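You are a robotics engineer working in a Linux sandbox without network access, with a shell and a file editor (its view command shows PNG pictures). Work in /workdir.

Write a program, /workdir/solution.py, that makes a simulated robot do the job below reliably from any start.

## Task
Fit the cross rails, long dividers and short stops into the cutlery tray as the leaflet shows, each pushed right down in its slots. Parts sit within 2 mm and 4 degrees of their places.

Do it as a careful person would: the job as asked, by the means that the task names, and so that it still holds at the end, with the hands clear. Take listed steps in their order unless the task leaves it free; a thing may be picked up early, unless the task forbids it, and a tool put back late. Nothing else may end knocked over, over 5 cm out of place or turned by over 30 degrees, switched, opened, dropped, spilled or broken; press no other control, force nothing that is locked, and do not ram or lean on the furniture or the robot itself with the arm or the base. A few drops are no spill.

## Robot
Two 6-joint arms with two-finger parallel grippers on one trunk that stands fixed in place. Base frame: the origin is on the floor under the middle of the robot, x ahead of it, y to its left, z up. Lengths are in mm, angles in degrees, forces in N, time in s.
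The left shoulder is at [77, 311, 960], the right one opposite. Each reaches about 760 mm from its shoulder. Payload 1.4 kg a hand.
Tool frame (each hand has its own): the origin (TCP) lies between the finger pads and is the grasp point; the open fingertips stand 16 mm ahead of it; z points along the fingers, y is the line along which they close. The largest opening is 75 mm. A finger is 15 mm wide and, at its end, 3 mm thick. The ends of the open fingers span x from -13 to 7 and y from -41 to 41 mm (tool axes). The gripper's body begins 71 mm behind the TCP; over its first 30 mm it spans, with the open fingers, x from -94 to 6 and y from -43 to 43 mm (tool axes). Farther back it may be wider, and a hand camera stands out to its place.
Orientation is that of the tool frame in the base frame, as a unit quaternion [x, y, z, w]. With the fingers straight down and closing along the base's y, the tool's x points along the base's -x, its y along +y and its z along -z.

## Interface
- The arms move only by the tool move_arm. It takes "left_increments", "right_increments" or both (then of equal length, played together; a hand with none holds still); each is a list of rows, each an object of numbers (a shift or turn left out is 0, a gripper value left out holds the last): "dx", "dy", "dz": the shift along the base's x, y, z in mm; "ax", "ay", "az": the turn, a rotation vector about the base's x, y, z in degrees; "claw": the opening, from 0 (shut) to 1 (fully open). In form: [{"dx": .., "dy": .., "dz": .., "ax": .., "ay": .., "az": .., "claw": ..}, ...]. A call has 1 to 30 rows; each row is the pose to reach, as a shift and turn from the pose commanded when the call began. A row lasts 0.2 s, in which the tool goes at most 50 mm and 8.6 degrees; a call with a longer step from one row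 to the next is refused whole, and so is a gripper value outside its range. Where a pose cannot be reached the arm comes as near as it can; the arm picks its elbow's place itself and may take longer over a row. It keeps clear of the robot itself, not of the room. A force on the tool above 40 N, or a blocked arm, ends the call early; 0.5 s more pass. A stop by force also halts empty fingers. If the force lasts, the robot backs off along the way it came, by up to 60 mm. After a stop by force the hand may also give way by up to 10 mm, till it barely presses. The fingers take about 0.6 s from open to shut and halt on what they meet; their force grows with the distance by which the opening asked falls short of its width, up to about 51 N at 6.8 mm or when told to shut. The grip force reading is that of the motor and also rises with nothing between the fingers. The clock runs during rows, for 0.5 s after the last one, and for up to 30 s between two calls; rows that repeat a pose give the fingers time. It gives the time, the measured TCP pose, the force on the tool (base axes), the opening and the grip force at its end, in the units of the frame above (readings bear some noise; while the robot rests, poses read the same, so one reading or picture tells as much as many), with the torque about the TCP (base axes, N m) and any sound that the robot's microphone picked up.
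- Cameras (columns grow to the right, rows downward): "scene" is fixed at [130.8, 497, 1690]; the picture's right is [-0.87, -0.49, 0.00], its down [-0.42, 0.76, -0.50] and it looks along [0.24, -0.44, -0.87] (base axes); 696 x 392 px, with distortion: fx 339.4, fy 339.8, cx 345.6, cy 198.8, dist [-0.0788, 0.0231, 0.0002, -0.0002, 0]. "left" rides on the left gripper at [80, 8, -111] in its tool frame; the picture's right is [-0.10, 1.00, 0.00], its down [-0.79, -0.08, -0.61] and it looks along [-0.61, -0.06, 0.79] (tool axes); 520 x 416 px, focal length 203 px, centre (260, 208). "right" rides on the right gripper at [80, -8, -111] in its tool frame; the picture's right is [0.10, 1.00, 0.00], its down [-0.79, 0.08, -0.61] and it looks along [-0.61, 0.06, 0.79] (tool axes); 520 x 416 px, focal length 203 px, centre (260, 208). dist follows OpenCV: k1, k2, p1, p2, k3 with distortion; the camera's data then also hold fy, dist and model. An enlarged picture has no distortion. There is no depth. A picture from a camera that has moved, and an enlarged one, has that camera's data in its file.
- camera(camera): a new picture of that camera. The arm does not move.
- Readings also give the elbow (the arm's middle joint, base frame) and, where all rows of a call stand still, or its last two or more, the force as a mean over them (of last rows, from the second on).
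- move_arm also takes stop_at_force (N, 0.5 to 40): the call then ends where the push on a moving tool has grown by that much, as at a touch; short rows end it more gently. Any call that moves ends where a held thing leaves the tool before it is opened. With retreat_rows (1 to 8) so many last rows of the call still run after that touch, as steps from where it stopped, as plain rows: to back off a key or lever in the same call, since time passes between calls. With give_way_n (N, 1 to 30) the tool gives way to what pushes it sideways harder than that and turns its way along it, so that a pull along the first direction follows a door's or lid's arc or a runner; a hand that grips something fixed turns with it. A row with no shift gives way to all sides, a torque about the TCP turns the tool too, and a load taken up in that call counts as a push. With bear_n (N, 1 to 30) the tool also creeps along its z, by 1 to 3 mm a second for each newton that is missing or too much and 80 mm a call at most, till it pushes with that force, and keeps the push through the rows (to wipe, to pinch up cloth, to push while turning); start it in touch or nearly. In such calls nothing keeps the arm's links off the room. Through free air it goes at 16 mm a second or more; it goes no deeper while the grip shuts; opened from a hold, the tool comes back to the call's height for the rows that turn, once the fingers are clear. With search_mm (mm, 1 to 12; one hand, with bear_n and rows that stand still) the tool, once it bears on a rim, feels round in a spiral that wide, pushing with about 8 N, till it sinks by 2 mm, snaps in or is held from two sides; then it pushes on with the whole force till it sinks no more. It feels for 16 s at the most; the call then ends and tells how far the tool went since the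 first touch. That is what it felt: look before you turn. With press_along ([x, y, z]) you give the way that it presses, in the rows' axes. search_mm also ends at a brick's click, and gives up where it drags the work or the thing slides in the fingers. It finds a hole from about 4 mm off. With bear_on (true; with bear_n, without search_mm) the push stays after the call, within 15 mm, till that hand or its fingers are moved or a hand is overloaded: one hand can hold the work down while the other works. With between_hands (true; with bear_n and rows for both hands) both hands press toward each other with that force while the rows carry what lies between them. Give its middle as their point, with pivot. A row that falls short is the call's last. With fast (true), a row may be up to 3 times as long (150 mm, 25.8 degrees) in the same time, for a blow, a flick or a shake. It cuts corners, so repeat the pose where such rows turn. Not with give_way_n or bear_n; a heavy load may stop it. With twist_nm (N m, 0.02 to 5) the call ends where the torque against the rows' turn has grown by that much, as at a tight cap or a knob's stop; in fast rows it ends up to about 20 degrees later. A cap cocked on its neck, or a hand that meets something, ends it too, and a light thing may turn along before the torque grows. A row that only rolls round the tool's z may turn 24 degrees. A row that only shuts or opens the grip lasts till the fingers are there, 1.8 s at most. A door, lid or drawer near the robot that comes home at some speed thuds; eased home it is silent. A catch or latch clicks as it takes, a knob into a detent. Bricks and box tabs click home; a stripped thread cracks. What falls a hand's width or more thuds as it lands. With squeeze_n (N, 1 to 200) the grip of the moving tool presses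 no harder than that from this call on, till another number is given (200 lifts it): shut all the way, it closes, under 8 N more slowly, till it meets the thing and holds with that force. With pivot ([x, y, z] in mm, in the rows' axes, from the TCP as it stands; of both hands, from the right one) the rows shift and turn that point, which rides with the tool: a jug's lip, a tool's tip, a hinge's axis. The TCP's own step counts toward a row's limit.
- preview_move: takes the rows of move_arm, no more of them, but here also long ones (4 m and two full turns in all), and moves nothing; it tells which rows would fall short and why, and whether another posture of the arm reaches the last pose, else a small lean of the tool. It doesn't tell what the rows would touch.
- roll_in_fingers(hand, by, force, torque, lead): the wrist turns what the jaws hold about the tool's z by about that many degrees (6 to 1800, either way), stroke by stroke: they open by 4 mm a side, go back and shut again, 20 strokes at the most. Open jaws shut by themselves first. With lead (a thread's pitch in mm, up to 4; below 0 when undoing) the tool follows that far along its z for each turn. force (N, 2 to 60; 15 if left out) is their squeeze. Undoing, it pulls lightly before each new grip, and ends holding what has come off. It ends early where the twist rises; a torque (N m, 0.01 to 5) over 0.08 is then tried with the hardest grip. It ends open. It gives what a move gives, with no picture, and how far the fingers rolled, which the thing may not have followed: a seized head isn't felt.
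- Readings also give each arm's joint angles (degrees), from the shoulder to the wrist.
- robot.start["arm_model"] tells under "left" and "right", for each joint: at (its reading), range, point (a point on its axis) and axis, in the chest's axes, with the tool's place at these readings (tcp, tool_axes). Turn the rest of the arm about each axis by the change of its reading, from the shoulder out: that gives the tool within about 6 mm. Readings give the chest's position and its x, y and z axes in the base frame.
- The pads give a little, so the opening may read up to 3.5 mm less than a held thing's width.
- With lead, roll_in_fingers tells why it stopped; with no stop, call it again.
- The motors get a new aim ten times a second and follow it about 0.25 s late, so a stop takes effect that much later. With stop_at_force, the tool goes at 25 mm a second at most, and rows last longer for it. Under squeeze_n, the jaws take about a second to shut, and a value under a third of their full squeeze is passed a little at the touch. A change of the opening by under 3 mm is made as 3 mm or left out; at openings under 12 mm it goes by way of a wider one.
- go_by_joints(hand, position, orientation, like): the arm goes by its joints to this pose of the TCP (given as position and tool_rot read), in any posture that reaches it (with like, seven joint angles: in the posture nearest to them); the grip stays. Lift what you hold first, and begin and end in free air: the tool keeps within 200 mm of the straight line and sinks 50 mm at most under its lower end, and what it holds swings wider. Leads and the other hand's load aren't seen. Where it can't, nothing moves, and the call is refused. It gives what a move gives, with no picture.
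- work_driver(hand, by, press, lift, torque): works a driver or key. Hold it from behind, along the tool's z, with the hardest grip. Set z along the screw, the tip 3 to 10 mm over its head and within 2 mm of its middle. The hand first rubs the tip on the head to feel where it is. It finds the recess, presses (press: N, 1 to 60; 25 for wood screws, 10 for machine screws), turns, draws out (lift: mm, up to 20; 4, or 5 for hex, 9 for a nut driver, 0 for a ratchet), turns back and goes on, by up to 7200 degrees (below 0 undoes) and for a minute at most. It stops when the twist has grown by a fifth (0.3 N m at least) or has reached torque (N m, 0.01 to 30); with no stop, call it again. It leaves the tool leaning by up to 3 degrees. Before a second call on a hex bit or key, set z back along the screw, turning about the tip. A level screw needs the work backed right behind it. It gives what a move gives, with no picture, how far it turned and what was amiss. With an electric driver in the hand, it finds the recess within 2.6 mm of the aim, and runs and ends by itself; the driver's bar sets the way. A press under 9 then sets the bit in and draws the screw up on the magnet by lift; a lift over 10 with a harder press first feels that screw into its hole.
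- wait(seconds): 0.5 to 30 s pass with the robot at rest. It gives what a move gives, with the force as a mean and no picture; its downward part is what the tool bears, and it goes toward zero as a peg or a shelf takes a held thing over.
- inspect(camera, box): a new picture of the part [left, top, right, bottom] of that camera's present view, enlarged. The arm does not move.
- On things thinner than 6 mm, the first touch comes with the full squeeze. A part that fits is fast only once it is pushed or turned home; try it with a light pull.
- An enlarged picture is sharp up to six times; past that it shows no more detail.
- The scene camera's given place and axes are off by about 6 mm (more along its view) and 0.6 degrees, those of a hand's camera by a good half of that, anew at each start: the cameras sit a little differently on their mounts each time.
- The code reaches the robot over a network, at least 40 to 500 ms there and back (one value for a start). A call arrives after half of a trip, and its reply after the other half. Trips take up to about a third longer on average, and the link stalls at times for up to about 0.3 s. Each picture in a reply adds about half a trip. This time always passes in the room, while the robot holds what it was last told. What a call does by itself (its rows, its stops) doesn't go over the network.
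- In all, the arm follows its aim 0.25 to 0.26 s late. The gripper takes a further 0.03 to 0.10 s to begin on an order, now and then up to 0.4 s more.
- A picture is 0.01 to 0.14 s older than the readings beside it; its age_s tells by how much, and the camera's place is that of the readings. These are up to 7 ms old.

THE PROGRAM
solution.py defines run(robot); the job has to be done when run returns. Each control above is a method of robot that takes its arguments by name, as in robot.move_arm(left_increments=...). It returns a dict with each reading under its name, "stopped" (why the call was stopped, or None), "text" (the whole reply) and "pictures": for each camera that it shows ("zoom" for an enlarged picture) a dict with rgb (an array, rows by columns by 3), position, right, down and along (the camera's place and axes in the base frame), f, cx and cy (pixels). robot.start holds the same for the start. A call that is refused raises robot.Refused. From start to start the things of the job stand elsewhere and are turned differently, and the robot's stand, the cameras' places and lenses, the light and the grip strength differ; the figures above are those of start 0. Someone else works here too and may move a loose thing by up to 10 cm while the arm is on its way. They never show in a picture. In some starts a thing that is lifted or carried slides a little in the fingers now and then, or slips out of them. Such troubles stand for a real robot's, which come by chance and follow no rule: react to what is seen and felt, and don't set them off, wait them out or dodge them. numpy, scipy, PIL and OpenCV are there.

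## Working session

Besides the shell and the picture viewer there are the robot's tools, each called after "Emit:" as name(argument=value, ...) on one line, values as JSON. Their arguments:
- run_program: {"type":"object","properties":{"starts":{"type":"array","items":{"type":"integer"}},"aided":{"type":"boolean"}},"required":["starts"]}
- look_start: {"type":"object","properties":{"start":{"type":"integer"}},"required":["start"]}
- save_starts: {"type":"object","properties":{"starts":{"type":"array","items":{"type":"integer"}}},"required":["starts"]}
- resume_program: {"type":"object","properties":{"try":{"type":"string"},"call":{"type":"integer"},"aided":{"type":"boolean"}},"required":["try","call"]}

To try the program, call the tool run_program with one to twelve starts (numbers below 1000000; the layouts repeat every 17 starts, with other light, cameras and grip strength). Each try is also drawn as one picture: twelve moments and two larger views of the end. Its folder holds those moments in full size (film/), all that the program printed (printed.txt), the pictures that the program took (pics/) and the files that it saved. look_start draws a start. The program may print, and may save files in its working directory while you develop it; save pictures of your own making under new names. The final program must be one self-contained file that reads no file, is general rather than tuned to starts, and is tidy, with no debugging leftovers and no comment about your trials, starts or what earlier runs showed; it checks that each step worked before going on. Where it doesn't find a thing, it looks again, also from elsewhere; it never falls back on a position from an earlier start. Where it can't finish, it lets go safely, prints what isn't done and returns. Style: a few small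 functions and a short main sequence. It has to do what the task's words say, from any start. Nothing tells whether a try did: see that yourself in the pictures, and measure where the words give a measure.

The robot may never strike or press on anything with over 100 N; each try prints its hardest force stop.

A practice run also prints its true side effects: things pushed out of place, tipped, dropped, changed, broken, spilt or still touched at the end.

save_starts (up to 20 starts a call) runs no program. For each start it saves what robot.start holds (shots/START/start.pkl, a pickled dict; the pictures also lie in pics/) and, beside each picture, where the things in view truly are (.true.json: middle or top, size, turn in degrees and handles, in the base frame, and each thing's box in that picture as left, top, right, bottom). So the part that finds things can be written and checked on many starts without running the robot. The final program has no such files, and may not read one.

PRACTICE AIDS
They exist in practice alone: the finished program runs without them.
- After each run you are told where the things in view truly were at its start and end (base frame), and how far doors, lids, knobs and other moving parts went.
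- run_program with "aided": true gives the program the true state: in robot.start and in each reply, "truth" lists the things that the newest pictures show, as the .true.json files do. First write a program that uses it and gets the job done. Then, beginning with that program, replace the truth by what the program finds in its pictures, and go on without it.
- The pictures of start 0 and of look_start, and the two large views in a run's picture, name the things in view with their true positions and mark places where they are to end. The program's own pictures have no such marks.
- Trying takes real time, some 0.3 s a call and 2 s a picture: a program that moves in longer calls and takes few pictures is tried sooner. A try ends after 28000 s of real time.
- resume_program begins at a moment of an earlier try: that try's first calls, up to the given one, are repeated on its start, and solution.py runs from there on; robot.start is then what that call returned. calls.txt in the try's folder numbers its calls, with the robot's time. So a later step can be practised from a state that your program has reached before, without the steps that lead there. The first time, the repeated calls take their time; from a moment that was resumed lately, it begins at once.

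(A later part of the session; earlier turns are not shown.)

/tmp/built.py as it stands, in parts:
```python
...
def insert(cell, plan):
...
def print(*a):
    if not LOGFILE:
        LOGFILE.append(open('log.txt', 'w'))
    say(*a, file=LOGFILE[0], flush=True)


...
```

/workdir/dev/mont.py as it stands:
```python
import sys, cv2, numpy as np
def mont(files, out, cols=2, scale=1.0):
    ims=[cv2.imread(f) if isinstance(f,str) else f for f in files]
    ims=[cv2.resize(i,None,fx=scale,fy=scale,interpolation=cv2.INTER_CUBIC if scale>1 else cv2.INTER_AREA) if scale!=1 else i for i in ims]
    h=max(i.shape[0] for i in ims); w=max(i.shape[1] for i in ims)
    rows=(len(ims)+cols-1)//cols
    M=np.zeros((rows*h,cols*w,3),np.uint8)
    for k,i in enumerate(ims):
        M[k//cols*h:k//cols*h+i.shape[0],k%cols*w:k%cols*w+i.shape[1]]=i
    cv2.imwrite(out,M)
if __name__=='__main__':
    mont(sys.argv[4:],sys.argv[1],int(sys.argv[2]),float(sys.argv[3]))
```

Emit:
run_program(starts=[17,18,23,30,33,22], aided=true)

```text
start 17: the program crashed; ended at 20 s after 9 calls; force stops 0; side effects: none; picture: runs/016_start17/film.png
truly, at the start (base frame, mm): cutlery tray middle [545.0, 35.0, 768.0], turned -90.0 degrees; cross rail middle [545.0, -120.0, 756.0], turned 0.0 degrees; cross rail middle [545.0, -160.0, 756.0], turned 0.0 degrees; long divider middle [545.0, -200.0, 770.0], turned -90.0 degrees; long divider middle [545.0, -240.0, 770.0], turned -90.0 degrees; long divider middle [545.0, -280.0, 770.0], turned -90.0 degrees; short stop middle [463.0, 207.0, 770.0], turned -90.0 degrees; short stop middle [518.0, 207.0, 770.0], turned -90.0 degrees; short stop middle [573.0, 207.0, 770.0], turned -90.0 degrees; short stop middle [628.0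, 207.0, 770.0], turned -90.0 degrees; brown mailer front wall middle [408.0, 520.0, 741.0], turned to 0.0 degrees (shut 90.0, open 0.0); brown mailer right front ear middle [409.0, 410.0, 741.0], turned to -0.0 degrees (shut 90.0, open 0.0); brown mailer left front ear middle [409.0, 630.0, 741.0], turned to -0.0 degrees (shut 90.0, open 0.0); brown mailer middle [495.0, 520.0, 741.0], turned -90.0 degrees; brown mailer right outer wall middle [495.0, 401.0, 741.0], turned to -0.0 degrees (shut 90.0, open 0.0); brown mailer right wall top middle [495.0, 367.0, 741.0], turned to 0.0 degrees (shut 90.0, open 0.0)
truly, at the end (base frame, mm): cutlery tray middle [545.0, 35.0, 768.0], turned -90.0 degrees; cross rail middle [545.0, -120.0, 756.0], turned 0.0 degrees; cross rail middle [545.0, -160.0, 756.0], turned 0.0 degrees; long divider middle [545.0, -200.0, 770.0], turned -90.0 degrees; long divider middle [545.0, -240.0, 770.0], turned -90.0 degrees; long divider middle [545.0, -280.0, 770.0], turned -90.0 degrees; short stop middle [463.0, 207.0, 770.0], turned -90.0 degrees; short stop middle [518.0, 207.0, 770.0], turned -90.0 degrees; short stop middle [573.0, 207.0, 770.0], turned -90.0 degrees; short stop middle [628.0, 207.0, 770.0], turned -90.0 degrees; brown mailer right inner wall middle [495.0, 334.0, 741.0], turned to 0.0 degrees (shut 90.0, open 0.0)
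truly, parts that move: brown mailer front wall turns from 90 (shut) to 0 (open) degrees: 0 at the start, 0 to 0 on the way, 0 at the end; brown mailer right front ear turns from 90 (shut) to 0 (open) degrees: -0 at the start, -0 to -0 on the way, -0 at the end; brown mailer left front ear turns from 90 (shut) to 0 (open) degrees: -0 at the start, -0 to -0 on the way, -0 at the end; brown mailer right outer wall turns from 90 (shut) to 0 (open) degrees: -0 at the start, -0 to -0 on the way, -0 at the end; brown mailer right wall top turns from 90 (shut) to 0 (open) degrees: 0 at the start, 0 to 0 on the way, 0 at the end; brown mailer right inner wall turns from 90 (shut) to 0 (open) degrees: 0 at the start, 0 to 0 on the way, 0 at the end; brown mailer right back ear turns from 90 (shut) to 0 (open) degrees: 0 at the start, 0 to 0 on the way, 0 at the end
Traceback (most recent call last):
  File "solution.py", line 1293, in run
    main(robot)
    ~~~~^^^^^^^
  File "solution.py", line 1320, in run
    survey(cell)
    ~~~~~~^^^^^^
  File "solution.py", line 872, in survey
    views += calibrate(cell, arm)
             ~~~~~~~~~^^^^^^^^^^^
  File "solution.py", line 805, in calibrate
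    sightings, views = [find_tray(cell, arm)], []
                        ~~~~~~~~~^^^^^^^^^^^
  File "solution.py", line 800, in find_tray
    raise Trouble(f'the {arm.side} camera does not find the tray')
<run_path>.Trouble: the left camera does not find the tray

start 18: the program ran to its end; ended at 80 s after 28 calls; force stops 0; side effects: none; picture: runs/016_start18/film.png
truly, at the start (base frame, mm): cutlery tray middle [345.0, -165.0, 768.0], turned -90.0 degrees; cross rail middle [345.0, -320.0, 756.0], turned 0.0 degrees; cross rail middle [345.0, -360.0, 756.0], turned 0.0 degrees; long divider middle [345.0, -400.0, 770.0], turned -90.0 degrees; long divider middle [345.0, -440.0, 770.0], turned -90.0 degrees; long divider middle [385.0, -504.0, 765.0], turned -89.0 degrees; short stop middle [263.0, 7.0, 770.0], turned -90.0 degrees; short stop middle [318.0, 7.0, 770.0], turned -90.0 degrees; short stop middle [373.0, 7.0, 770.0], turned -90.0 degrees; short stop middle [428.0, 7.0, 770.0], turned -90.0 degrees; brown mailer right inner wall middle [295.0, 134.0, 741.0], turned to 0.0 degrees (shut 90.0, open 0.0); brown mailer right wall top middle [295.0, 167.0, 741.0], turned to 0.0 degrees (shut 90.0, open 0.0); brown mailer right outer wall middle [295.0, 201.0, 741.0], turned to -0.0 degrees (shut 90.0, open 0.0); brown mailer right front ear middle [209.0, 210.0, 741.0], turned to -0.0 degrees (shut 90.0, open 0.0); brown mailer right back ear middle [381.0, 210.0, 741.0], turned to 0.0 degrees (shut 90.0, open 0.0); brown mailer right lid wing middle [468.0, 220.0, 741.0], turned to 0.0 degrees (shut 90.0, open 0.0)
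truly, at the end (base frame, mm): cutlery tray middle [345.0, -165.0, 768.0], turned -90.0 degrees; cross rail middle [345.0, -320.0, 756.0], turned 0.0 degrees; cross rail middle [345.0, -360.0, 756.0], turned 0.0 degrees; long divider middle [345.0, -400.0, 770.0], turned -90.0 degrees; long divider middle [345.0, -440.0, 770.0], turned -90.0 degrees; long divider middle [385.0, -504.0, 765.0], turned -89.0 degrees; short stop middle [263.0, 7.0, 770.0], turned -90.0 degrees; short stop middle [318.0, 7.0, 770.0], turned -90.0 degrees; short stop middle [373.0, 7.0, 770.0], turned -90.0 degrees; short stop middle [428.0, 7.0, 770.0], turned -90.0 degrees; brown mailer right inner wall middle [295.0, 134.0, 741.0], turned to 0.0 degrees (shut 90.0, open 0.0); brown mailer right wall top middle [295.0, 167.0, 741.0], turned to 0.0 degrees (shut 90.0, open 0.0); brown mailer right outer wall middle [295.0, 201.0, 741.0], turned to -0.0 degrees (shut 90.0, open 0.0); brown mailer right back ear middle [381.0, 210.0, 741.0], turned to 0.0 degrees (shut 90.0, open 0.0); brown mailer right front ear middle [209.0, 210.0, 741.0], turned to -0.0 degrees (shut 90.0, open 0.0); brown mailer right lid wing middle [468.0, 220.0, 741.0], turned to 0.0 degrees (shut 90.0, open 0.0)
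truly, parts that move: brown mailer right inner wall turns from 90 (shut) to 0 (open) degrees: 0 at the start, 0 to 0 on the way, 0 at the end; brown mailer right wall top turns from 90 (shut) to 0 (open) degrees: 0 at the start, 0 to 0 on the way, 0 at the end; brown mailer right outer wall turns from 90 (shut) to 0 (open) degrees: -0 at the start, -0 to -0 on the way, -0 at the end; brown mailer right front ear turns from 90 (shut) to 0 (open) degrees: -0 at the start, -0 to -0 on the way, -0 at the end; brown mailer right back ear turns from 90 (shut) to 0 (open) degrees: 0 at the start, 0 to 0 on the way, 0 at the end; brown mailer right lid wing turns from 90 (shut) to 0 (open) degrees: 0 at the start, 0 to 0 on the way, 0 at the end; brown mailer back wall turns from 90 (shut) to 0 (open) degrees: -0 at the start, -0 to -0 on the way, -0 at the end; brown mailer left front ear turns from 90 (shut) to 0 (open) degrees: -0 at the start, -0 to -0 on the way, -0 at the end
[28] [('cross rail', [0.0, -196.0, 3.0, -0.0]), ('cross rail', [0.0, -155.0, 4.0, 0.0]), ('long divider', [0.0, -236.0, 3.0, 0.0]), ('long divider', [1.0, -277.0, 2.0, -0.0]), ('long divider', [5.0, 108.0, 5.0, 0.0]), ('short stop', [83.0, 173.0, 3.0, 89.0]), ('short stop', [-27.0, 172.0, 5.0, -90.0]), ('short stop', [28.0, 172.0, 4.0, -90.0]), ('short stop', [-104.0, 768.0, 9.0, -85.0])]

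start 23: the program ran to its end; ended at 77 s after 28 calls; force stops 0; side effects: none; picture: runs/016_start23/film.png
truly, at the start (base frame, mm): cutlery tray middle [393.0, -185.0, 768.0], turned -91.0 degrees; cross rail middle [345.0, -320.0, 756.0], turned 0.0 degrees; cross rail middle [345.0, -360.0, 756.0], turned 0.0 degrees; long divider middle [345.0, -400.0, 770.0], turned -90.0 degrees; long divider middle [345.0, -440.0, 770.0], turned -90.0 degrees; long divider middle [353.0, -507.0, 765.0], turned -90.0 degrees; short stop middle [263.0, 7.0, 770.0], turned -90.0 degrees; short stop middle [318.0, 7.0, 770.0], turned -90.0 degrees; short stop middle [373.0, 7.0, 770.0], turned -90.0 degrees; short stop middle [428.0, 7.0, 770.0], turned -90.0 degrees; brown mailer middle [295.0, 320.0, 741.0], turned -90.0 degrees; brown mailer back wall middle [382.0, 320.0, 741.0], turned to -0.0 degrees (shut 90.0, open 0.0); brown mailer left outer wall middle [295.0, 439.0, 741.0], turned to -0.0 degrees (shut 90.0, open 0.0); brown mailer left back ear middle [381.0, 430.0, 741.0], turned to 0.0 degrees (shut 90.0, open 0.0); brown mailer front wall middle [208.0, 320.0, 741.0], turned to 0.0 degrees (shut 90.0, open 0.0); brown mailer left wall top middle [295.0, 473.0, 741.0], turned to 0.0 degrees (shut 90.0, open 0.0)
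truly, at the end (base frame, mm): cutlery tray middle [393.0, -185.0, 768.0], turned -91.0 degrees; cross rail middle [345.0, -320.0, 756.0], turned 0.0 degrees; cross rail middle [345.0, -360.0, 756.0], turned 0.0 degrees; long divider middle [345.0, -400.0, 770.0], turned -90.0 degrees; long divider middle [345.0, -440.0, 770.0], turned -90.0 degrees; long divider middle [353.0, -507.0, 765.0], turned -90.0 degrees; short stop middle [263.0, 7.0, 770.0], turned -90.0 degrees; short stop middle [318.0, 7.0, 770.0], turned -90.0 degrees; short stop middle [373.0, 7.0, 770.0], turned -90.0 degrees; short stop middle [428.0, 7.0, 770.0], turned -90.0 degrees; brown mailer left outer wall middle [295.0, 439.0, 741.0], turned to -0.0 degrees (shut 90.0, open 0.0); brown mailer left wall top middle [295.0, 473.0, 741.0], turned to 0.0 degrees (shut 90.0, open 0.0); brown mailer left front ear middle [209.0, 430.0, 741.0], turned to -0.0 degrees (shut 90.0, open 0.0); brown mailer left inner wall middle [295.0, 506.0, 741.0], turned to 0.0 degrees (shut 90.0, open 0.0); brown mailer left back ear middle [381.0, 430.0, 741.0], turned to 0.0 degrees (shut 90.0, open 0.0); brown mailer middle [295.0, 320.0, 741.0], turned -90.0 degrees
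truly, parts that move: brown mailer back wall turns from 90 (shut) to 0 (open) degrees: -0 at the start, -0 to -0 on the way, -0 at the end; brown mailer left outer wall turns from 90 (shut) to 0 (open) degrees: -0 at the start, -0 to -0 on the way, -0 at the end; brown mailer left back ear turns from 90 (shut) to 0 (open) degrees: 0 at the start, 0 to 0 on the way, 0 at the end; brown mailer front wall turns from 90 (shut) to 0 (open) degrees: 0 at the start, 0 to 0 on the way, 0 at the end; brown mailer left wall top turns from 90 (shut) to 0 (open) degrees: 0 at the start, 0 to 0 on the way, 0 at the end; brown mailer right outer wall turns from 90 (shut) to 0 (open) degrees: -0 at the start, -0 to -0 on the way, -0 at the end; brown mailer right wall top turns from 90 (shut) to 0 (open) degrees: 0 at the start, 0 to 0 on the way, 0 at the end; brown mailer right back ear turns from 90 (shut) to 0 (open) degrees: 0 at the start, 0 to 0 on the way, 0 at the end
[28] [('cross rail', [-46.0, -176.0, 3.0, 1.0]), ('cross rail', [-46.0, -135.0, 5.0, 1.0]), ('long divider', [-45.0, -217.0, 3.0, 1.0]), ('long divider', [-44.0, -258.0, 1.0, 1.0]), ('long divider', [-41.0, -321.0, 8.0, 1.0]), ('short stop', [-22.0, 193.0, 4.0, -89.0]), ('short stop', [33.0, 193.0, 4.0, -90.0]), ('short stop', [-78.0, 192.0, 4.0, -89.0]), ('short stop', [68.0, 652.0, 12.0, -11.0])]

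start 30: the program ran to its end; ended at 76 s after 29 calls; force stops 0; side effects: none; picture: runs/016_start30/film.png
truly, at the start (base frame, mm): cutlery tray middle [396.0, 163.0, 768.0], turned -45.0 degrees; cross rail middle [506.0, 53.0, 756.0], turned 45.0 degrees; cross rail middle [534.0, 25.0, 756.0], turned 45.0 degrees; long divider middle [562.0, -3.0, 770.0], turned -45.0 degrees; long divider middle [590.0, -32.0, 770.0], turned -45.0 degrees; long divider middle [619.0, -60.0, 770.0], turned -45.0 degrees; short stop middle [216.0, 226.0, 770.0], turned -45.0 degrees; short stop middle [255.0, 265.0, 770.0], turned -45.0 degrees; short stop middle [294.0, 304.0, 770.0], turned -45.0 degrees; short stop middle [333.0, 343.0, 770.0], turned -45.0 degrees; brown mailer right inner wall middle [149.0, 339.0, 741.0], turned to 0.0 degrees (shut 90.0, open 0.0); brown mailer right wall top middle [126.0, 362.0, 741.0], turned to 0.0 degrees (shut 90.0, open 0.0); brown mailer right outer wall middle [102.0, 386.0, 741.0], turned to -0.0 degrees (shut 90.0, open 0.0); brown mailer right back ear middle [156.0, 453.0, 741.0], turned to 0.0 degrees (shut 90.0, open 0.0); brown mailer right lid wing middle [210.0, 522.0, 741.0], turned to 0.0 degrees (shut 90.0, open 0.0); cutlery tray leaflet middle [619.0, 380.0, 873.0], turned -30.0 degrees
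truly, at the end (base frame, mm): cutlery tray middle [396.0, 163.0, 768.0], turned -45.0 degrees; cross rail middle [506.0, 53.0, 756.0], turned 45.0 degrees; cross rail middle [534.0, 25.0, 756.0], turned 45.0 degrees; long divider middle [562.0, -3.0, 770.0], turned -45.0 degrees; long divider middle [590.0, -32.0, 770.0], turned -45.0 degrees; long divider middle [619.0, -60.0, 770.0], turned -45.0 degrees; short stop middle [216.0, 226.0, 770.0], turned -45.0 degrees; short stop middle [255.0, 265.0, 770.0], turned -45.0 degrees; short stop middle [294.0, 304.0, 770.0], turned -45.0 degrees; short stop middle [333.0, 343.0, 770.0], turned -45.0 degrees; brown mailer right inner wall middle [149.0, 339.0, 741.0], turned to 0.0 degrees (shut 90.0, open 0.0); brown mailer right wall top middle [126.0, 362.0, 741.0], turned to 0.0 degrees (shut 90.0, open 0.0); brown mailer right outer wall middle [102.0, 386.0, 741.0], turned to -0.0 degrees (shut 90.0, open 0.0); brown mailer right back ear middle [156.0, 453.0, 741.0], turned to 0.0 degrees (shut 90.0, open 0.0); brown mailer right lid wing middle [210.0, 522.0, 741.0], turned to 0.0 degrees (shut 90.0, open 0.0); brown mailer middle [17.0, 470.0, 741.0], turned -45.0 degrees
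truly, parts that move: brown mailer right inner wall turns from 90 (shut) to 0 (open) degrees: 0 at the start, 0 to 0 on the way, 0 at the end; brown mailer right wall top turns from 90 (shut) to 0 (open) degrees: 0 at the start, 0 to 0 on the way, 0 at the end; brown mailer right outer wall turns from 90 (shut) to 0 (open) degrees: -0 at the start, -0 to -0 on the way, -0 at the end; brown mailer right back ear turns from 90 (shut) to 0 (open) degrees: 0 at the start, 0 to 0 on the way, 0 at the end; brown mailer right lid wing turns from 90 (shut) to 0 (open) degrees: 0 at the start, 0 to 0 on the way, 0 at the end; brown mailer lid turns from 90 (shut) to 0 (open) degrees: -0 at the start, -0 to -0 on the way, -0 at the end
[29] [('cross rail', [-0.0, -196.0, 4.0, -0.0]), ('cross rail', [-0.0, -155.0, 4.0, -0.0]), ('long divider', [-0.0, -236.0, 3.0, -0.0]), ('long divider', [-1.0, -277.0, 3.0, 0.0]), ('long divider', [-0.0, -317.0, 2.0, 0.0]), ('short stop', [83.0, 172.0, 4.0, -92.0]), ('short stop', [-83.0, 172.0, 5.0, -91.0]), ('short stop', [28.0, 173.0, 4.0, -93.0]), ('short stop', [-28.0, 172.0, 4.0, -90.0])]

start 33: the program ran to its end; ended at 65 s after 26 calls; force stops 0; side effects: none; picture: runs/016_start33/film.png
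truly, at the start (base frame, mm): cutlery tray middle [445.0, 35.0, 768.0], turned -90.0 degrees; cross rail middle [496.0, -96.0, 751.0], turned -1.0 degrees; cross rail middle [445.0, -160.0, 756.0], turned 0.0 degrees; long divider middle [445.0, -200.0, 770.0], turned -90.0 degrees; long divider middle [445.0, -240.0, 770.0], turned -90.0 degrees; long divider middle [445.0, -280.0, 770.0], turned -90.0 degrees; short stop middle [363.0, 207.0, 770.0], turned -90.0 degrees; short stop middle [418.0, 207.0, 770.0], turned -90.0 degrees; short stop middle [473.0, 207.0, 770.0], turned -90.0 degrees; short stop middle [528.0, 207.0, 770.0], turned -90.0 degrees; brown mailer right inner wall middle [395.0, 334.0, 741.0], turned to 0.0 degrees (shut 90.0, open 0.0); brown mailer right wall top middle [395.0, 367.0, 741.0], turned to 0.0 degrees (shut 90.0, open 0.0); brown mailer right front ear middle [309.0, 410.0, 741.0], turned to -0.0 degrees (shut 90.0, open 0.0); brown mailer right outer wall middle [395.0, 401.0, 741.0], turned to -0.0 degrees (shut 90.0, open 0.0); brown mailer right back ear middle [481.0, 410.0, 741.0], turned to 0.0 degrees (shut 90.0, open 0.0); brown mailer front wall middle [308.0, 520.0, 741.0], turned to 0.0 degrees (shut 90.0, open 0.0)
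truly, at the end (base frame, mm): cutlery tray middle [445.0, 35.0, 768.0], turned -90.0 degrees; cross rail middle [496.0, -96.0, 751.0], turned -1.0 degrees; cross rail middle [445.0, -160.0, 756.0], turned 0.0 degrees; long divider middle [445.0, -200.0, 770.0], turned -90.0 degrees; long divider middle [445.0, -240.0, 770.0], turned -90.0 degrees; long divider middle [445.0, -280.0, 770.0], turned -90.0 degrees; short stop middle [363.0, 207.0, 770.0], turned -90.0 degrees; short stop middle [418.0, 207.0, 770.0], turned -90.0 degrees; short stop middle [473.0, 207.0, 770.0], turned -90.0 degrees; short stop middle [528.0, 207.0, 770.0], turned -90.0 degrees; brown mailer right inner wall middle [395.0, 334.0, 741.0], turned to 0.0 degrees (shut 90.0, open 0.0); brown mailer right wall top middle [395.0, 367.0, 741.0], turned to 0.0 degrees (shut 90.0, open 0.0); brown mailer right outer wall middle [395.0, 401.0, 741.0], turned to -0.0 degrees (shut 90.0, open 0.0); brown mailer right back ear middle [481.0, 410.0, 741.0], turned to 0.0 degrees (shut 90.0, open 0.0); brown mailer right front ear middle [309.0, 410.0, 741.0], turned to -0.0 degrees (shut 90.0, open 0.0); brown mailer right lid wing middle [568.0, 420.0, 741.0], turned to 0.0 degrees (shut 90.0, open 0.0)
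truly, parts that move: brown mailer right inner wall turns from 90 (shut) to 0 (open) degrees: 0 at the start, 0 to 0 on the way, 0 at the end; brown mailer right wall top turns from 90 (shut) to 0 (open) degrees: 0 at the start, 0 to 0 on the way, 0 at the end; brown mailer right front ear turns from 90 (shut) to 0 (open) degrees: -0 at the start, -0 to -0 on the way, -0 at the end; brown mailer right outer wall turns from 90 (shut) to 0 (open) degrees: -0 at the start, -0 to -0 on the way, -0 at the end; brown mailer right back ear turns from 90 (shut) to 0 (open) degrees: 0 at the start, 0 to 0 on the way, 0 at the end; brown mailer front wall turns from 90 (shut) to 0 (open) degrees: 0 at the start, 0 to 0 on the way, 0 at the end; brown mailer right lid wing turns from 90 (shut) to 0 (open) degrees: 0 at the start, 0 to 0 on the way, 0 at the end
[26] [('cross rail', [1.0, -196.0, 3.0, 0.0]), ('cross rail', [52.0, -131.0, -2.0, -0.0]), ('long divider', [1.0, -236.0, 3.0, 0.0]), ('long divider', [1.0, -277.0, 2.0, 0.0]), ('long divider', [2.0, -319.0, 1.0, 0.0]), ('short stop', [-83.0, 172.0, 5.0, 89.0]), ('short stop', [83.0, 172.0, 4.0, -90.0]), ('short stop', [-28.0, 172.0, 5.0, -91.0]), ('short stop', [28.0, 171.0, 4.0, -91.0])]

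start 22: the program ran to its end; ended at 71 s after 30 calls; force stops 0; side effects: none; picture: runs/016_start22/film.png
truly, at the start (base frame, mm): cutlery tray middle [445.0, 35.0, 768.0], turned -90.0 degrees; cross rail middle [445.0, -120.0, 756.0], turned 0.0 degrees; cross rail middle [445.0, -160.0, 756.0], turned 0.0 degrees; long divider middle [445.0, -200.0, 770.0], turned -90.0 degrees; long divider middle [445.0, -240.0, 770.0], turned -90.0 degrees; long divider middle [434.0, -307.0, 765.0], turned -87.0 degrees; short stop middle [363.0, 207.0, 770.0], turned -90.0 degrees; short stop middle [418.0, 207.0, 770.0], turned -90.0 degrees; short stop middle [473.0, 207.0, 770.0], turned -90.0 degrees; short stop middle [528.0, 207.0, 770.0], turned -90.0 degrees; brown mailer front wall middle [308.0, 520.0, 741.0], turned to 0.0 degrees (shut 90.0, open 0.0); brown mailer right front ear middle [309.0, 410.0, 741.0], turned to -0.0 degrees (shut 90.0, open 0.0); brown mailer middle [395.0, 520.0, 741.0], turned -90.0 degrees; brown mailer right outer wall middle [395.0, 401.0, 741.0], turned to -0.0 degrees (shut 90.0, open 0.0); brown mailer left front ear middle [309.0, 630.0, 741.0], turned to -0.0 degrees (shut 90.0, open 0.0); brown mailer right wall top middle [395.0, 367.0, 741.0], turned to 0.0 degrees (shut 90.0, open 0.0)
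truly, at the end (base frame, mm): cutlery tray middle [445.0, 35.0, 768.0], turned -90.0 degrees; cross rail middle [445.0, -120.0, 756.0], turned 0.0 degrees; cross rail middle [445.0, -160.0, 756.0], turned 0.0 degrees; long divider middle [445.0, -200.0, 770.0], turned -90.0 degrees; long divider middle [445.0, -240.0, 770.0], turned -90.0 degrees; long divider middle [434.0, -307.0, 765.0], turned -87.0 degrees; short stop middle [363.0, 207.0, 770.0], turned -90.0 degrees; short stop middle [418.0, 207.0, 770.0], turned -90.0 degrees; short stop middle [473.0, 207.0, 770.0], turned -90.0 degrees; short stop middle [528.0, 207.0, 770.0], turned -90.0 degrees; brown mailer right inner wall middle [395.0, 334.0, 741.0], turned to 0.0 degrees (shut 90.0, open 0.0); brown mailer right wall top middle [395.0, 367.0, 741.0], turned to 0.0 degrees (shut 90.0, open 0.0); brown mailer right outer wall middle [395.0, 401.0, 741.0], turned to -0.0 degrees (shut 90.0, open 0.0); brown mailer right front ear middle [309.0, 410.0, 741.0], turned to -0.0 degrees (shut 90.0, open 0.0); brown mailer right back ear middle [481.0, 410.0, 741.0], turned to 0.0 degrees (shut 90.0, open 0.0); brown mailer middle [395.0, 520.0, 741.0], turned -90.0 degrees
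truly, parts that move: brown mailer front wall turns from 90 (shut) to 0 (open) degrees: 0 at the start, 0 to 0 on the way, 0 at the end; brown mailer right front ear turns from 90 (shut) to 0 (open) degrees: -0 at the start, -0 to -0 on the way, -0 at the end; brown mailer right outer wall turns from 90 (shut) to 0 (open) degrees: -0 at the start, -0 to -0 on the way, -0 at the end; brown mailer left front ear turns from 90 (shut) to 0 (open) degrees: -0 at the start, -0 to -0 on the way, -0 at the end; brown mailer right wall top turns from 90 (shut) to 0 (open) degrees: 0 at the start, 0 to 0 on the way, 0 at the end; brown mailer right inner wall turns from 90 (shut) to 0 (open) degrees: 0 at the start, 0 to 0 on the way, 0 at the end; brown mailer right back ear turns from 90 (shut) to 0 (open) degrees: 0 at the start, 0 to 0 on the way, 0 at the end; brown mailer right lid wing turns from 90 (shut) to 0 (open) degrees: 0 at the start, 0 to 0 on the way, 0 at the end
[30] [('cross rail', [1.0, -196.0, 3.0, -0.0]), ('cross rail', [0.0, -155.0, 4.0, -0.0]), ('long divider', [0.0, -236.0, 3.0, 0.0]), ('long divider', [2.0, -276.0, 3.0, -0.0]), ('long divider', [-8.0, -111.0, 1.0, -179.0]), ('short stop', [-82.0, 173.0, 3.0, 89.0]), ('short stop', [83.0, 172.0, 4.0, 89.0]), ('short stop', [25.0, 173.0, 4.0, 81.0]), ('short stop', [-24.0, 172.0, 4.0, 82.0])]
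```

```bash
cd /workdir; cut -c1-140 runs/016_start17/log.txt | grep -v "_part" | head -50; for s in 18 23 22; do echo == $s; grep "found\|NOTE" runs/016_start$s/log.txt | sed 's/  */ /g' | cut -c1-150; done; python3 dev/mont.py /tmp/a.png 2 1.2 runs/016_start17/pics/00[1-9]_left.png
```

```text
[1] NOTE None ["right joints allow a turn about the tool's z of: [150.0, -90.0]"]
[2] NOTE None ["left joints allow a turn about the tool's z of: [110.0, -140.0]"]
[3] fingers share=1.0 moved=[ 0.9  6.  -2.3 -0.  -0.   0. ]
[3] peak score=0.18 at=[ 375. -216.  -78.]
[3] peak score=0.17 at=[ 351. -192.   66.]
[3] peak score=0.16 at=[504.  48.   2.]
[3] d001_tray.jpg share=0.2 shown=1.0 at=[ 375.1 -210.7  740.8    3.7    1.3  -76.9]
[3] d002_tray.jpg share=0.26 shown=0.99 at=[ 384.9 -207.2  763.8    0.3   -2.6   98.8]
[3] d003_tray.jpg share=0.26 shown=0.98 at=[ 351.7 -191.8  747.     3.6    4.    67.7]
[3] d004_tray.jpg share=0.25 shown=0.98 at=[ 350.2 -188.9  749.1   -3.3    2.2 -113.1]
[3] d005_tray.jpg share=0.71 shown=0.91 at=[531.7  26.5 722.2  -2.5   3.1   0.9]
[3] d006_tray.jpg share=0.68 shown=0.92 at=[ 531.9   26.2  722.    -4.9   -4.2 -178.9]
[4] NOTE None ["left joints allow a turn about the tool's z of: [140.0, -100.0]"]
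[5] fingers share=1.0 moved=[ 0.   0.  -0.4 -0.  -0.  -0. ]
[5] peak score=0.18 at=[498.  66.  78.]
[5] peak score=0.17 at=[ 381. -210.  -90.]
[5] peak score=0.17 at=[ 351. -204.  -90.]
[5] d007_tray.jpg share=0.22 shown=0.96 at=[502.2  66.3 745.6   0.2  -4.7  79.5]
[5] d008_tray.jpg share=0.21 shown=0.96 at=[ 502.2   66.2  744.9    3.2   -1.  -102. ]
[5] d009_tray.jpg share=0.31 shown=0.91 at=[ 362.9 -190.3  784.1   -1.8    2.4  -88. ]
[5] d010_tray.jpg share=0.23 shown=0.92 at=[ 369.9 -198.4  773.4   -0.1    1.4   93.2]
[5] d011_tray.jpg share=0.3 shown=0.9 at=[ 361.9 -189.2  785.5   -1.2    2.3  -87.5]
[5] d012_tray.jpg share=0.28 shown=0.9 at=[ 358.5 -186.9  788.4    3.     1.8   90.9]
[6] NOTE None ["left joints allow a turn about the tool's z of: [140.0, -110.0]"]
[7] fingers share=0.94 moved=[-0.   0.1 -0.5 -0.   0.   0. ]
[7] peak score=0.2 at=[516.  42.   2.]
[7] peak score=0.18 at=[480.  39.   2.]
[7] peak score=0.17 at=[447.  39.   2.]
[7] d013_tray.jpg share=0.73 shown=0.97 at=[537.1  24.1 729.6  -2.9   2.8   1.1]
[7] d014_tray.jpg share=0.66 shown=0.97 at=[ 537.1   24.   729.6   -4.4   -4.7 -178.8]
[7] d015_tray.jpg share=0.3 shown=0.99 at=[488.7  21.4 729.7  -3.6   1.9   1.9]
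[7] d016_tray.jpg share=0.31 shown=0.99 at=[ 494.7   21.2  728.9   -4.1   -5.8 -178.4]
[7] d017_tray.jpg share=0.23 shown=0.97 at=[451.9  26.7 734.7  -2.6  -2.9   1.6]
[7] d018_tray.jpg share=0.31 shown=0.95 at=[ 446.8   20.3  731.5   -2.4   -5.4 -177.8]
[8] NOTE None ["left joints allow a turn about the tool's z of: [110.0, -130.0]"]
[9] fingers share=1.0 moved=[ 0.   0.2 -0.6 -0.   0.  -0. ]
[9] peak score=0.17 at=[435.  51.   2.]
[9] peak score=0.17 at=[486.  69. -90.]
[9] peak score=0.15 at=[513.  69. -86.]
[9] d019_tray.jpg share=0.38 shown=0.94 at=[442.5  45.  762.2  -2.2  -0.5   1.6]
[9] d020_tray.jpg share=0.34 shown=0.96 at=[ 433.1   45.4  764.5   -7.2   -3.2 -179.2]
[9] d021_tray.jpg share=0.31 shown=0.98 at=[478.1  69.  739.9  -2.2   0.8 -89. ]
[9] d022_tray.jpg share=0.39 shown=0.99 at=[481.8  82.1 729.8   2.6   0.1  91.7]
[9] d023_tray.jpg share=0.4 shown=0.97 at=[481.8  81.8 729.9   0.2   3.  -88.2]
[9] d024_tray.jpg share=0.39 shown=0.99 at=[481.8  82.  730.    2.7  -0.1  91.7]
== 18
[1] NOTE None ["right joints allow a turn about the tool's z of: [150.0, -90.0]"]
[2] NOTE None ["left joints allow a turn about the tool's z of: [110.0, -140.0]"]
[4] NOTE None ["left joints allow a turn about the tool's z of: [70.0, -160.0]"]
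[6] NOTE None ["left joints allow a turn about the tool's z of: [120.0, -120.0]"]
[8] NOTE None ["left joints allow a turn about the tool's z of: [120.0, -120.0]"]
[10] NOTE None ["left joints allow a turn about the tool's z of: [70.0, -170.0]"]
[12] NOTE None ["left joints allow a turn about the tool's z of: [90.0, -160.0]"]
[13] NOTE None ["right joints allow a turn about the tool's z of: [140.0, -110.0]"]
[15] NOTE None ["right joints allow a turn about the tool's z of: [20.0, -220.0]"]
[17] NOTE None ["right joints allow a turn about the tool's z of: [180.0, -60.0]"]
[18] NOTE None ["right joints allow a turn about the tool's z of: [220.0, -20.0]"]
[20] NOTE None ["right joints allow a turn about the tool's z of: [170.0, -70.0]"]
[22] NOTE None ["right joints allow a turn about the tool's z of: [80.0, -170.0]"]
[24] NOTE None ["right joints allow a turn about the tool's z of: [120.0, -120.0]"]
[26] NOTE None ["left joints allow a turn about the tool's z of: [40.0, -190.0]"]
[27] NOTE None ["left joints allow a turn about the tool's z of: [40.0, -200.0]"]
[28] found name=cross rail shares=[0.9] at=[ 364.8 -380.8 742.9 -0.2 -0. 0. ] err=[ 0.2 -1.3 -2.1 -0.2 -0. -0.1]
[28] found name=cross rail shares=[0.9] at=[ 364.5 -339.6 744. 0. 0. 0.1] err=[ 0. -0.1 -1. 0. 0. 0. ]
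[28] found name=long divider shares=[0.8 0.7] at=[ 364.9 -420.7 742.8 -0.1 0. 0.2] err=[ 0.2 -1.2 -2.2 -0.1 0. 0.1]
[28] found name=long divider shares=[0.8 0.7] at=[ 366.1 -461.7 742. -0.2 0. 0.1] err=[ 1.4 -2.3 -3. -0.2 0. -0. ]
[28] found name=long divider shares=[0.8 0.6] at=[368.9 -76.3 745.4 0.2 0.2 0.4] err=[ 4.8 343.1 0.4 0.2 0.2 0.3]
[28] found name=short stop shares=[0.9] at=[447.2 -11.7 743.3 -0.1 -0. 89.2] err=[ -0.7 0.2 -1.7 -0.1 -0.1 179.1]
[28] found name=short stop shares=[0.9] at=[336.6 -12.6 744.8 0.1 -0. -90.2] err=[ 0.1 -0.4 -0.2 0. 0. -0.3]
[28] found name=short stop shares=[0.9] at=[391.7 -12.4 744.1 0.1 -0.1 -89.9] err=[ 0.1 -0.3 -0.9 0.1 0. -0. ]
[28] found name=short stop shares=[0.7] at=[259. 583.4 748.9 -0. 0. -84.9] err=[-596. -22.1 3.9 -0. 0. 5. ]
== 23
[1] NOTE None ["right joints allow a turn about the tool's z of: [150.0, -90.0]"]
[2] NOTE None ["left joints allow a turn about the tool's z of: [110.0, -140.0]"]
[4] NOTE None ["left joints allow a turn about the tool's z of: [20.0, -70.0]"]
[6] NOTE None ["left joints allow a turn about the tool's z of: [70.0, -10.0]"]
[8] NOTE None ["left joints allow a turn about the tool's z of: [120.0, -120.0]"]
[10] NOTE None ["left joints allow a turn about the tool's z of: [120.0, -120.0]"]
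[12] NOTE None ["left joints allow a turn about the tool's z of: [90.0, -160.0]"]
[13] NOTE None ["right joints allow a turn about the tool's z of: [140.0, -110.0]"]
[15] NOTE None ["right joints allow a turn about the tool's z of: [10.0, -230.0]"]
[17] NOTE None ["right joints allow a turn about the tool's z of: [180.0, -60.0]"]
[18] NOTE None ["right joints allow a turn about the tool's z of: [220.0, -20.0]"]
[20] NOTE None ["right joints allow a turn about the tool's z of: [80.0, -160.0]"]
[21] NOTE None ["right joints allow a turn about the tool's z of: [80.0, -160.0]"]
[23] NOTE None ["right joints allow a turn about the tool's z of: [60.0, -180.0]"]
[25] NOTE None ["right joints allow a turn about the tool's z of: [120.0, -120.0]"]
[27] NOTE None ["right joints allow a turn about the tool's z of: [120.0, -120.0]"]
[28] found name=cross rail shares=[0.9] at=[ 352.2 -386.3 743.2 -0.3 0. 0.5] err=[-0.9 -0.6 -1.8 -0.3 0. -0.3]
[28] found name=cross rail shares=[0.9] at=[ 351.9 -344.7 745.5 -0. 0. 0.5] err=[-0.7 1. 0.5 -0. 0. -0.3]
[28] found name=long divider shares=[0.7 0.5] at=[ 353.1 -426.9 742.9 -0.1 0.1 0.6] err=[-0.5 -1.2 -2.1 -0.1 0.1 -0.2]
[28] found name=long divider shares=[0.8 0.6] at=[ 353.7 -468.1 741.5 -0.1 0. 0.6] err=[-0.5 -2.4 -3.5 -0.1 0. -0.2]
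[28] found name=long divider shares=[0.7 0.5] at=[ 356. -530.6 747.7 -0.1 0.1 0.5] err=[-7. 2.1 7.7 -0.1 0.1 -0.2]
[28] found name=short stop shares=[0.9] at=[377.2 -17.1 743.8 0.1 -0.1 -89.7] err=[-1.2 1. -1.2 0.1 0. -0.5]
[28] found name=short stop shares=[0.8] at=[433. -17. 743.6 -0. -0.1 -90.3] err=[-0.6 1.8 -1.4 0.1 -0.1 -1. ]
[28] found name=short stop shares=[0.5] at=[267.3 -13.2 745.2 -0. -0. -82.7] err=[-6.5 1.2 0.2 -0. -0. 6.5]
[28] found name=short stop shares=[0.9] at=[321.6 -17.2 744.1 -0.1 0.1 -89.4] err=[-1.8 0.4 -0.9 -0.1 0. -0.2]
[28] found name=short stop shares=[0.4] at=[660. 453. 744. 0. 0. 67.1] err=[-467.5 235. -1. 0. 0. 156.4]
[28] found name=short stop shares=[0.7] at=[469.9 441.4 751.6 -0. 0. -11.5] err=[-458.4 44.8 6.6 -0. 0. 77.8]
== 22
[1] NOTE None ["right joints allow a turn about the tool's z of: [150.0, -90.0]"]
[2] NOTE None ["left joints allow a turn about the tool's z of: [110.0, -140.0]"]
[4] NOTE None ["left joints allow a turn about the tool's z of: [170.0, -70.0]"]
[6] NOTE None ["left joints allow a turn about the tool's z of: [70.0, -160.0]"]
[8] NOTE None ["left joints allow a turn about the tool's z of: [120.0, -120.0]"]
[10] NOTE None ["left joints allow a turn about the tool's z of: [160.0, -80.0]"]
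[12] NOTE None ["left joints allow a turn about the tool's z of: [90.0, -150.0]"]
[13] NOTE None ["right joints allow a turn about the tool's z of: [140.0, -110.0]"]
[15] NOTE None ["right joints allow a turn about the tool's z of: [60.0, -170.0]"]
[17] NOTE None ["right joints allow a turn about the tool's z of: [120.0, -120.0]"]
[19] NOTE None ["right joints allow a turn about the tool's z of: [170.0, -70.0]"]
[21] NOTE None ["right joints allow a turn about the tool's z of: [120.0, -120.0]"]
[23] NOTE None ["right joints allow a turn about the tool's z of: [120.0, -120.0]"]
[25] NOTE None ["left joints allow a turn about the tool's z of: [120.0, -120.0]"]
[26] found name=cross rail shares=[0.9] at=[ 445.9 -166.6 743.5 -0.2 -0. 1. ] err=[ 0.9 -0.6 -1.6 -0.2 -0. -0. ]
[26] found name=cross rail shares=[0.8] at=[ 444.6 -126.3 744. -0. 0. 1. ] err=[ 0.3 -0.3 -1. -0. 0. -0. ]
[26] found name=long divider shares=[0.7 0.6] at=[ 446.2 -206.7 743.1 -0. -0.1 1.2] err=[ 0.5 -0.8 -1.9 -0. -0.1 0.1]
[26] found name=long divider shares=[0. 0.] at=[432. 144. 744. 0. 0. -0.8] err=[ -7.4 350.1 -1. 0. 0. -1.8]
[26] found name=long divider shares=[0.3 0.3] at=[597. 39. 744. 0. 0. 89.8] err=[155.7 242.2 -1. 0. 0. 88.8]
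[26] found name=long divider shares=[0.1 0.1] at=[288. 420. 744. -0. -0. -90.2] err=[-146.4 628.7 -1. -0. -0. -91.2]
[26] found name=long divider shares=[0.7 0.6] at=[ 448.3 -247.3 742.6 -0.1 0.1 0.9] err=[ 1.9 -1.4 -2.4 -0.1 0.1 -0.1]
[26] found name=long divider shares=[0.4 0.7] at=[ 435.1 -82.5 740.7 0. -0.1 -178. ] err=[ -8.4 123.6 -4.3 0. -0.1 -179.1]
[26] found name=short stop shares=[0.5] at=[408.3 201.5 745.3 -0.1 -0. 81.7] err=[ -1. -3.1 0.3 -0.1 -0.1 170.7]
[26] found name=short stop shares=[0.9] at=[356.8 200.2 743. -0. 0.2 90.3] err=[ -0.7 0.5 -1.9 -0.2 0.1 179.3]
[26] found name=short stop shares=[0.9] at=[521.7 202.8 743.9 -0.1 0. 89.7] err=[ -0.3 0.3 -1.1 -0.1 -0.1 178.6]
[26] found name=short stop shares=[0.4] at=[214.9 606. 744.4 0.1 -0.1 -82.3] err=[-409. -134.1 -0.6 0.1 0. 6.6]
[26] found name=short stop shares=[0.6] at=[463.7 202.2 744.3 -0. 0. 81.6] err=[ -0.7 -2.7 -0.7 -0.1 -0. 170.6]
[26] found name=short stop shares=[0.5] at=[202.7 695.7 743.6 0.1 -0.1 -82.5] err=[-498.9 -144.6 -1.4 0.1 0. 6.5]
[26] found name=short stop shares=[0.4] at=[207.2 659.2 746. -0. 0. -83.9] err=[-462.3 -140.8 1. -0. -0. 5.1]
[26] found name=short stop shares=[0.4] at=[678.9 0.5 748. -0. 0. 67.3] err=[204.8 153.9 3. -0. 0. 156.3]
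[27] NOTE None ["right joints allow a turn about the tool's z of: [120.0, -120.0]"]
[29] NOTE None ["left joints allow a turn about the tool's z of: [120.0, -120.0]"]
[30] found name=short stop shares=[0.6] at=[414.1 200.9 744.4 0.1 0.1 83.4] err=[ -0.4 2.7 -0.6 0. 0.1 172.3]
```

View /tmp/a.png

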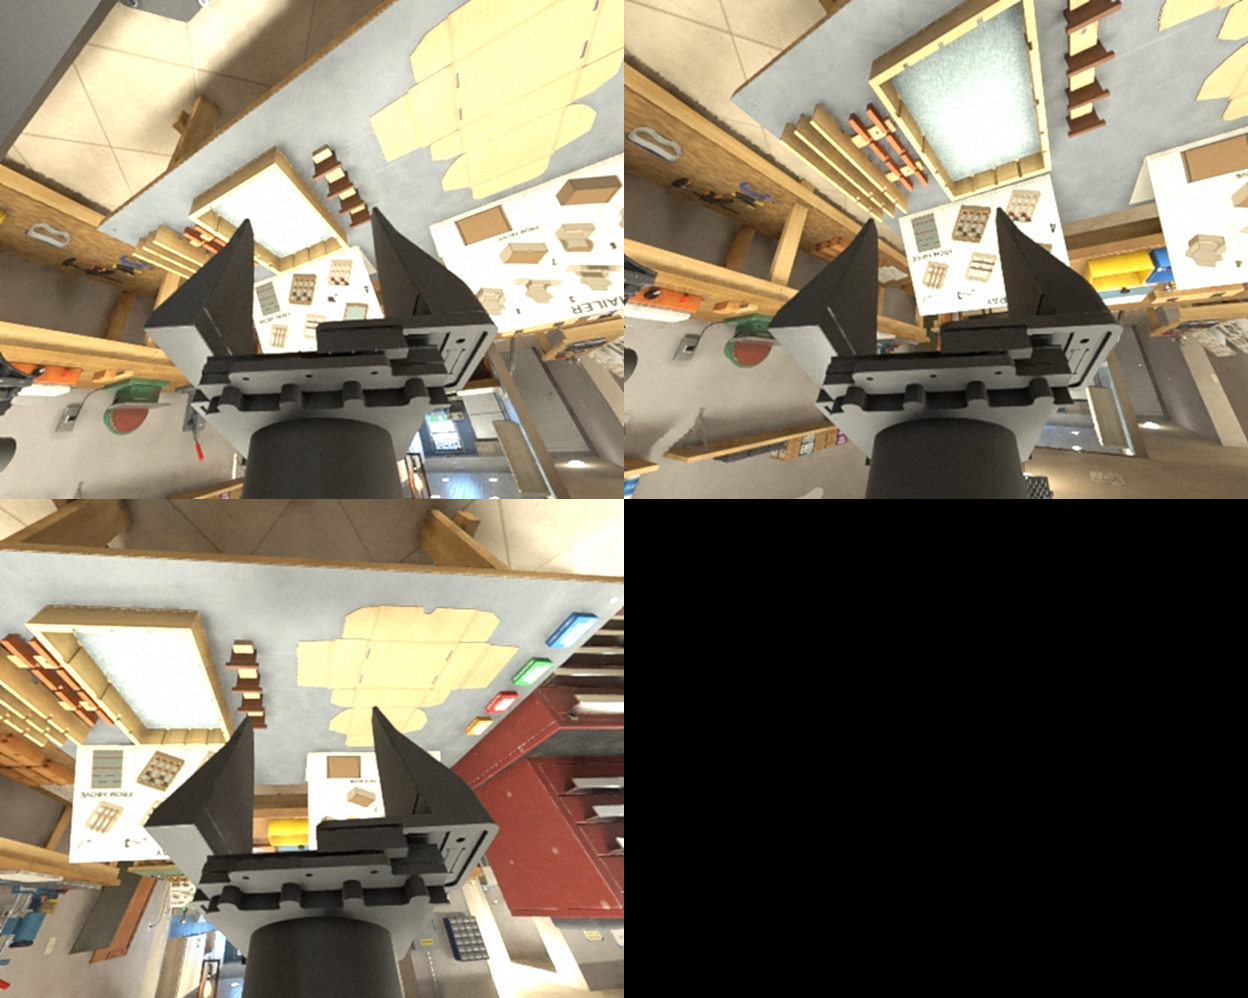

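Emit:
save_starts(starts=[17,18,19,20,21,22,23,24,25,26,27,28,29,30,31,32,33,34,35,36])

```text
shots/17: start.pkl, pics/000_scene.true.json, pics/000_right.true.json, pics/000_left.true.json
shots/18: start.pkl, pics/000_scene.true.json, pics/000_right.true.json, pics/000_left.true.json
shots/19: start.pkl, pics/000_scene.true.json, pics/000_right.true.json, pics/000_left.true.json
shots/20: start.pkl, pics/000_scene.true.json, pics/000_right.true.json, pics/000_left.true.json
shots/21: start.pkl, pics/000_scene.true.json, pics/000_right.true.json, pics/000_left.true.json
shots/22: start.pkl, pics/000_scene.true.json, pics/000_right.true.json, pics/000_left.true.json
shots/23: start.pkl, pics/000_scene.true.json, pics/000_right.true.json, pics/000_left.true.json
shots/24: start.pkl, pics/000_scene.true.json, pics/000_right.true.json, pics/000_left.true.json
shots/25: start.pkl, pics/000_scene.true.json, pics/000_right.true.json, pics/000_left.true.json
shots/26: start.pkl, pics/000_scene.true.json, pics/000_right.true.json, pics/000_left.true.json
shots/27: start.pkl, pics/000_scene.true.json, pics/000_right.true.json, pics/000_left.true.json
shots/28: start.pkl, pics/000_scene.true.json, pics/000_right.true.json, pics/000_left.true.json
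shots/29: start.pkl, pics/000_scene.true.json, pics/000_right.true.json, pics/000_left.true.json
shots/30: start.pkl, pics/000_scene.true.json, pics/000_right.true.json, pics/000_left.true.json
shots/31: start.pkl, pics/000_scene.true.json, pics/000_right.true.json, pics/000_left.true.json
shots/32: start.pkl, pics/000_scene.true.json, pics/000_right.true.json, pics/000_left.true.json
shots/33: start.pkl, pics/000_scene.true.json, pics/000_right.true.json, pics/000_left.true.json
shots/34: start.pkl, pics/000_scene.true.json, pics/000_right.true.json, pics/000_left.true.json
shots/35: start.pkl, pics/000_scene.true.json, pics/000_right.true.json, pics/000_left.true.json
shots/36: start.pkl, pics/000_scene.true.json, pics/000_right.true.json, pics/000_left.true.json
```

Emit:
save_starts(starts=[37,38,39,40,41,42,43,44,45,46,47,48,49,50,51,52,53,54,55,56])

```text
shots/37: start.pkl, pics/000_scene.true.json, pics/000_right.true.json, pics/000_left.true.json
shots/38: start.pkl, pics/000_scene.true.json, pics/000_right.true.json, pics/000_left.true.json
shots/39: start.pkl, pics/000_scene.true.json, pics/000_right.true.json, pics/000_left.true.json
shots/40: start.pkl, pics/000_scene.true.json, pics/000_right.true.json, pics/000_left.true.json
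shots/41: start.pkl, pics/000_scene.true.json, pics/000_right.true.json, pics/000_left.true.json
shots/42: start.pkl, pics/000_scene.true.json, pics/000_right.true.json, pics/000_left.true.json
shots/43: start.pkl, pics/000_scene.true.json, pics/000_right.true.json, pics/000_left.true.json
shots/44: start.pkl, pics/000_scene.true.json, pics/000_right.true.json, pics/000_left.true.json
shots/45: start.pkl, pics/000_scene.true.json, pics/000_right.true.json, pics/000_left.true.json
shots/46: start.pkl, pics/000_scene.true.json, pics/000_right.true.json, pics/000_left.true.json
shots/47: start.pkl, pics/000_scene.true.json, pics/000_right.true.json, pics/000_left.true.json
shots/48: start.pkl, pics/000_scene.true.json, pics/000_right.true.json, pics/000_left.true.json
shots/49: start.pkl, pics/000_scene.true.json, pics/000_right.true.json, pics/000_left.true.json
shots/50: start.pkl, pics/000_scene.true.json, pics/000_right.true.json, pics/000_left.true.json
shots/51: start.pkl, pics/000_scene.true.json, pics/000_right.true.json, pics/000_left.true.json
shots/52: start.pkl, pics/000_scene.true.json, pics/000_right.true.json, pics/000_left.true.json
shots/53: start.pkl, pics/000_scene.true.json, pics/000_right.true.json, pics/000_left.true.json
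shots/54: start.pkl, pics/000_scene.true.json, pics/000_right.true.json, pics/000_left.true.json
shots/55: start.pkl, pics/000_scene.true.json, pics/000_right.true.json, pics/000_left.true.json
shots/56: start.pkl, pics/000_scene.true.json, pics/000_right.true.json, pics/000_left.true.json
```

```bash
cd /workdir; python3 - <<'EOF'
import sys; sys.path.insert(0,'dev')
import cv2,mont,numpy as np
ims=[]
for s in range(0,57):
    a=cv2.imread(f'shots/{s}/pics/000_left.png'); b=cv2.imread(f'shots/{s}/pics/000_right.png')
    im=cv2.resize(np.hstack([b[:300],a[:300]]),None,fx=.23,fy=.23,interpolation=cv2.INTER_AREA)
    cv2.putText(im,str(s),(2,14),0,.5,(0,0,255),2); ims.append(im)
    print('%d:%d/%.0f%%,%d/%.0f%%'%(s,np.median(a[:250]),100*(a[:250].max(-1)>250).mean(),np.median(b[:250]),100*(b[:250].max(-1)>250).mean()),end='  ')
mont.mont(ims,'/tmp/a.png',6,1)
EOF
```

```text
0:103/0%,103/0%  1:111/0%,140/3%  2:125/0%,119/0%  3:106/0%,101/0%  4:132/1%,132/1%  5:117/0%,132/0%  6:120/0%,126/1%  7:114/0%,112/0%  8:113/0%,102/0%  9:117/0%,134/2%  10:130/0%,106/0%  11:157/5%,147/1%  12:124/2%,120/1%  13:101/0%,103/0%  14:118/0%,98/0%  15:130/0%,105/0%  16:147/2%,109/0%  17:183/35%,137/0%  18:101/0%,116/0%  19:138/0%,142/4%  20:137/0%,118/0%  21:139/0%,127/0%  22:130/0%,173/8%  23:115/0%,108/0%  24:120/0%,98/0%  25:144/1%,110/0%  26:109/0%,112/0%  27:152/3%,129/0%  28:135/1%,111/0%  29:119/1%,126/2%  30:108/0%,115/0%  31:109/0%,94/0%  32:165/20%,136/4%  33:122/0%,128/1%  34:135/0%,120/0%  35:113/0%,121/1%  36:121/0%,106/0%  37:135/0%,130/0%  38:128/0%,105/0%  39:120/0%,103/0%  40:144/4%,146/0%  41:130/1%,115/0%  42:94/0%,97/0%  43:106/0%,115/0%  44:119/0%,149/1%  45:120/0%,122/0%  46:155/12%,108/1%  47:127/0%,113/0%  48:150/1%,132/0%  49:156/2%,130/0%  50:116/1%,108/1%  51:115/0%,113/0%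  52:116/0%,121/0%  53:142/1%,133/1%  54:102/0%,127/1%  55:120/0%,124/0%  56:142/1%,120/2%  
```

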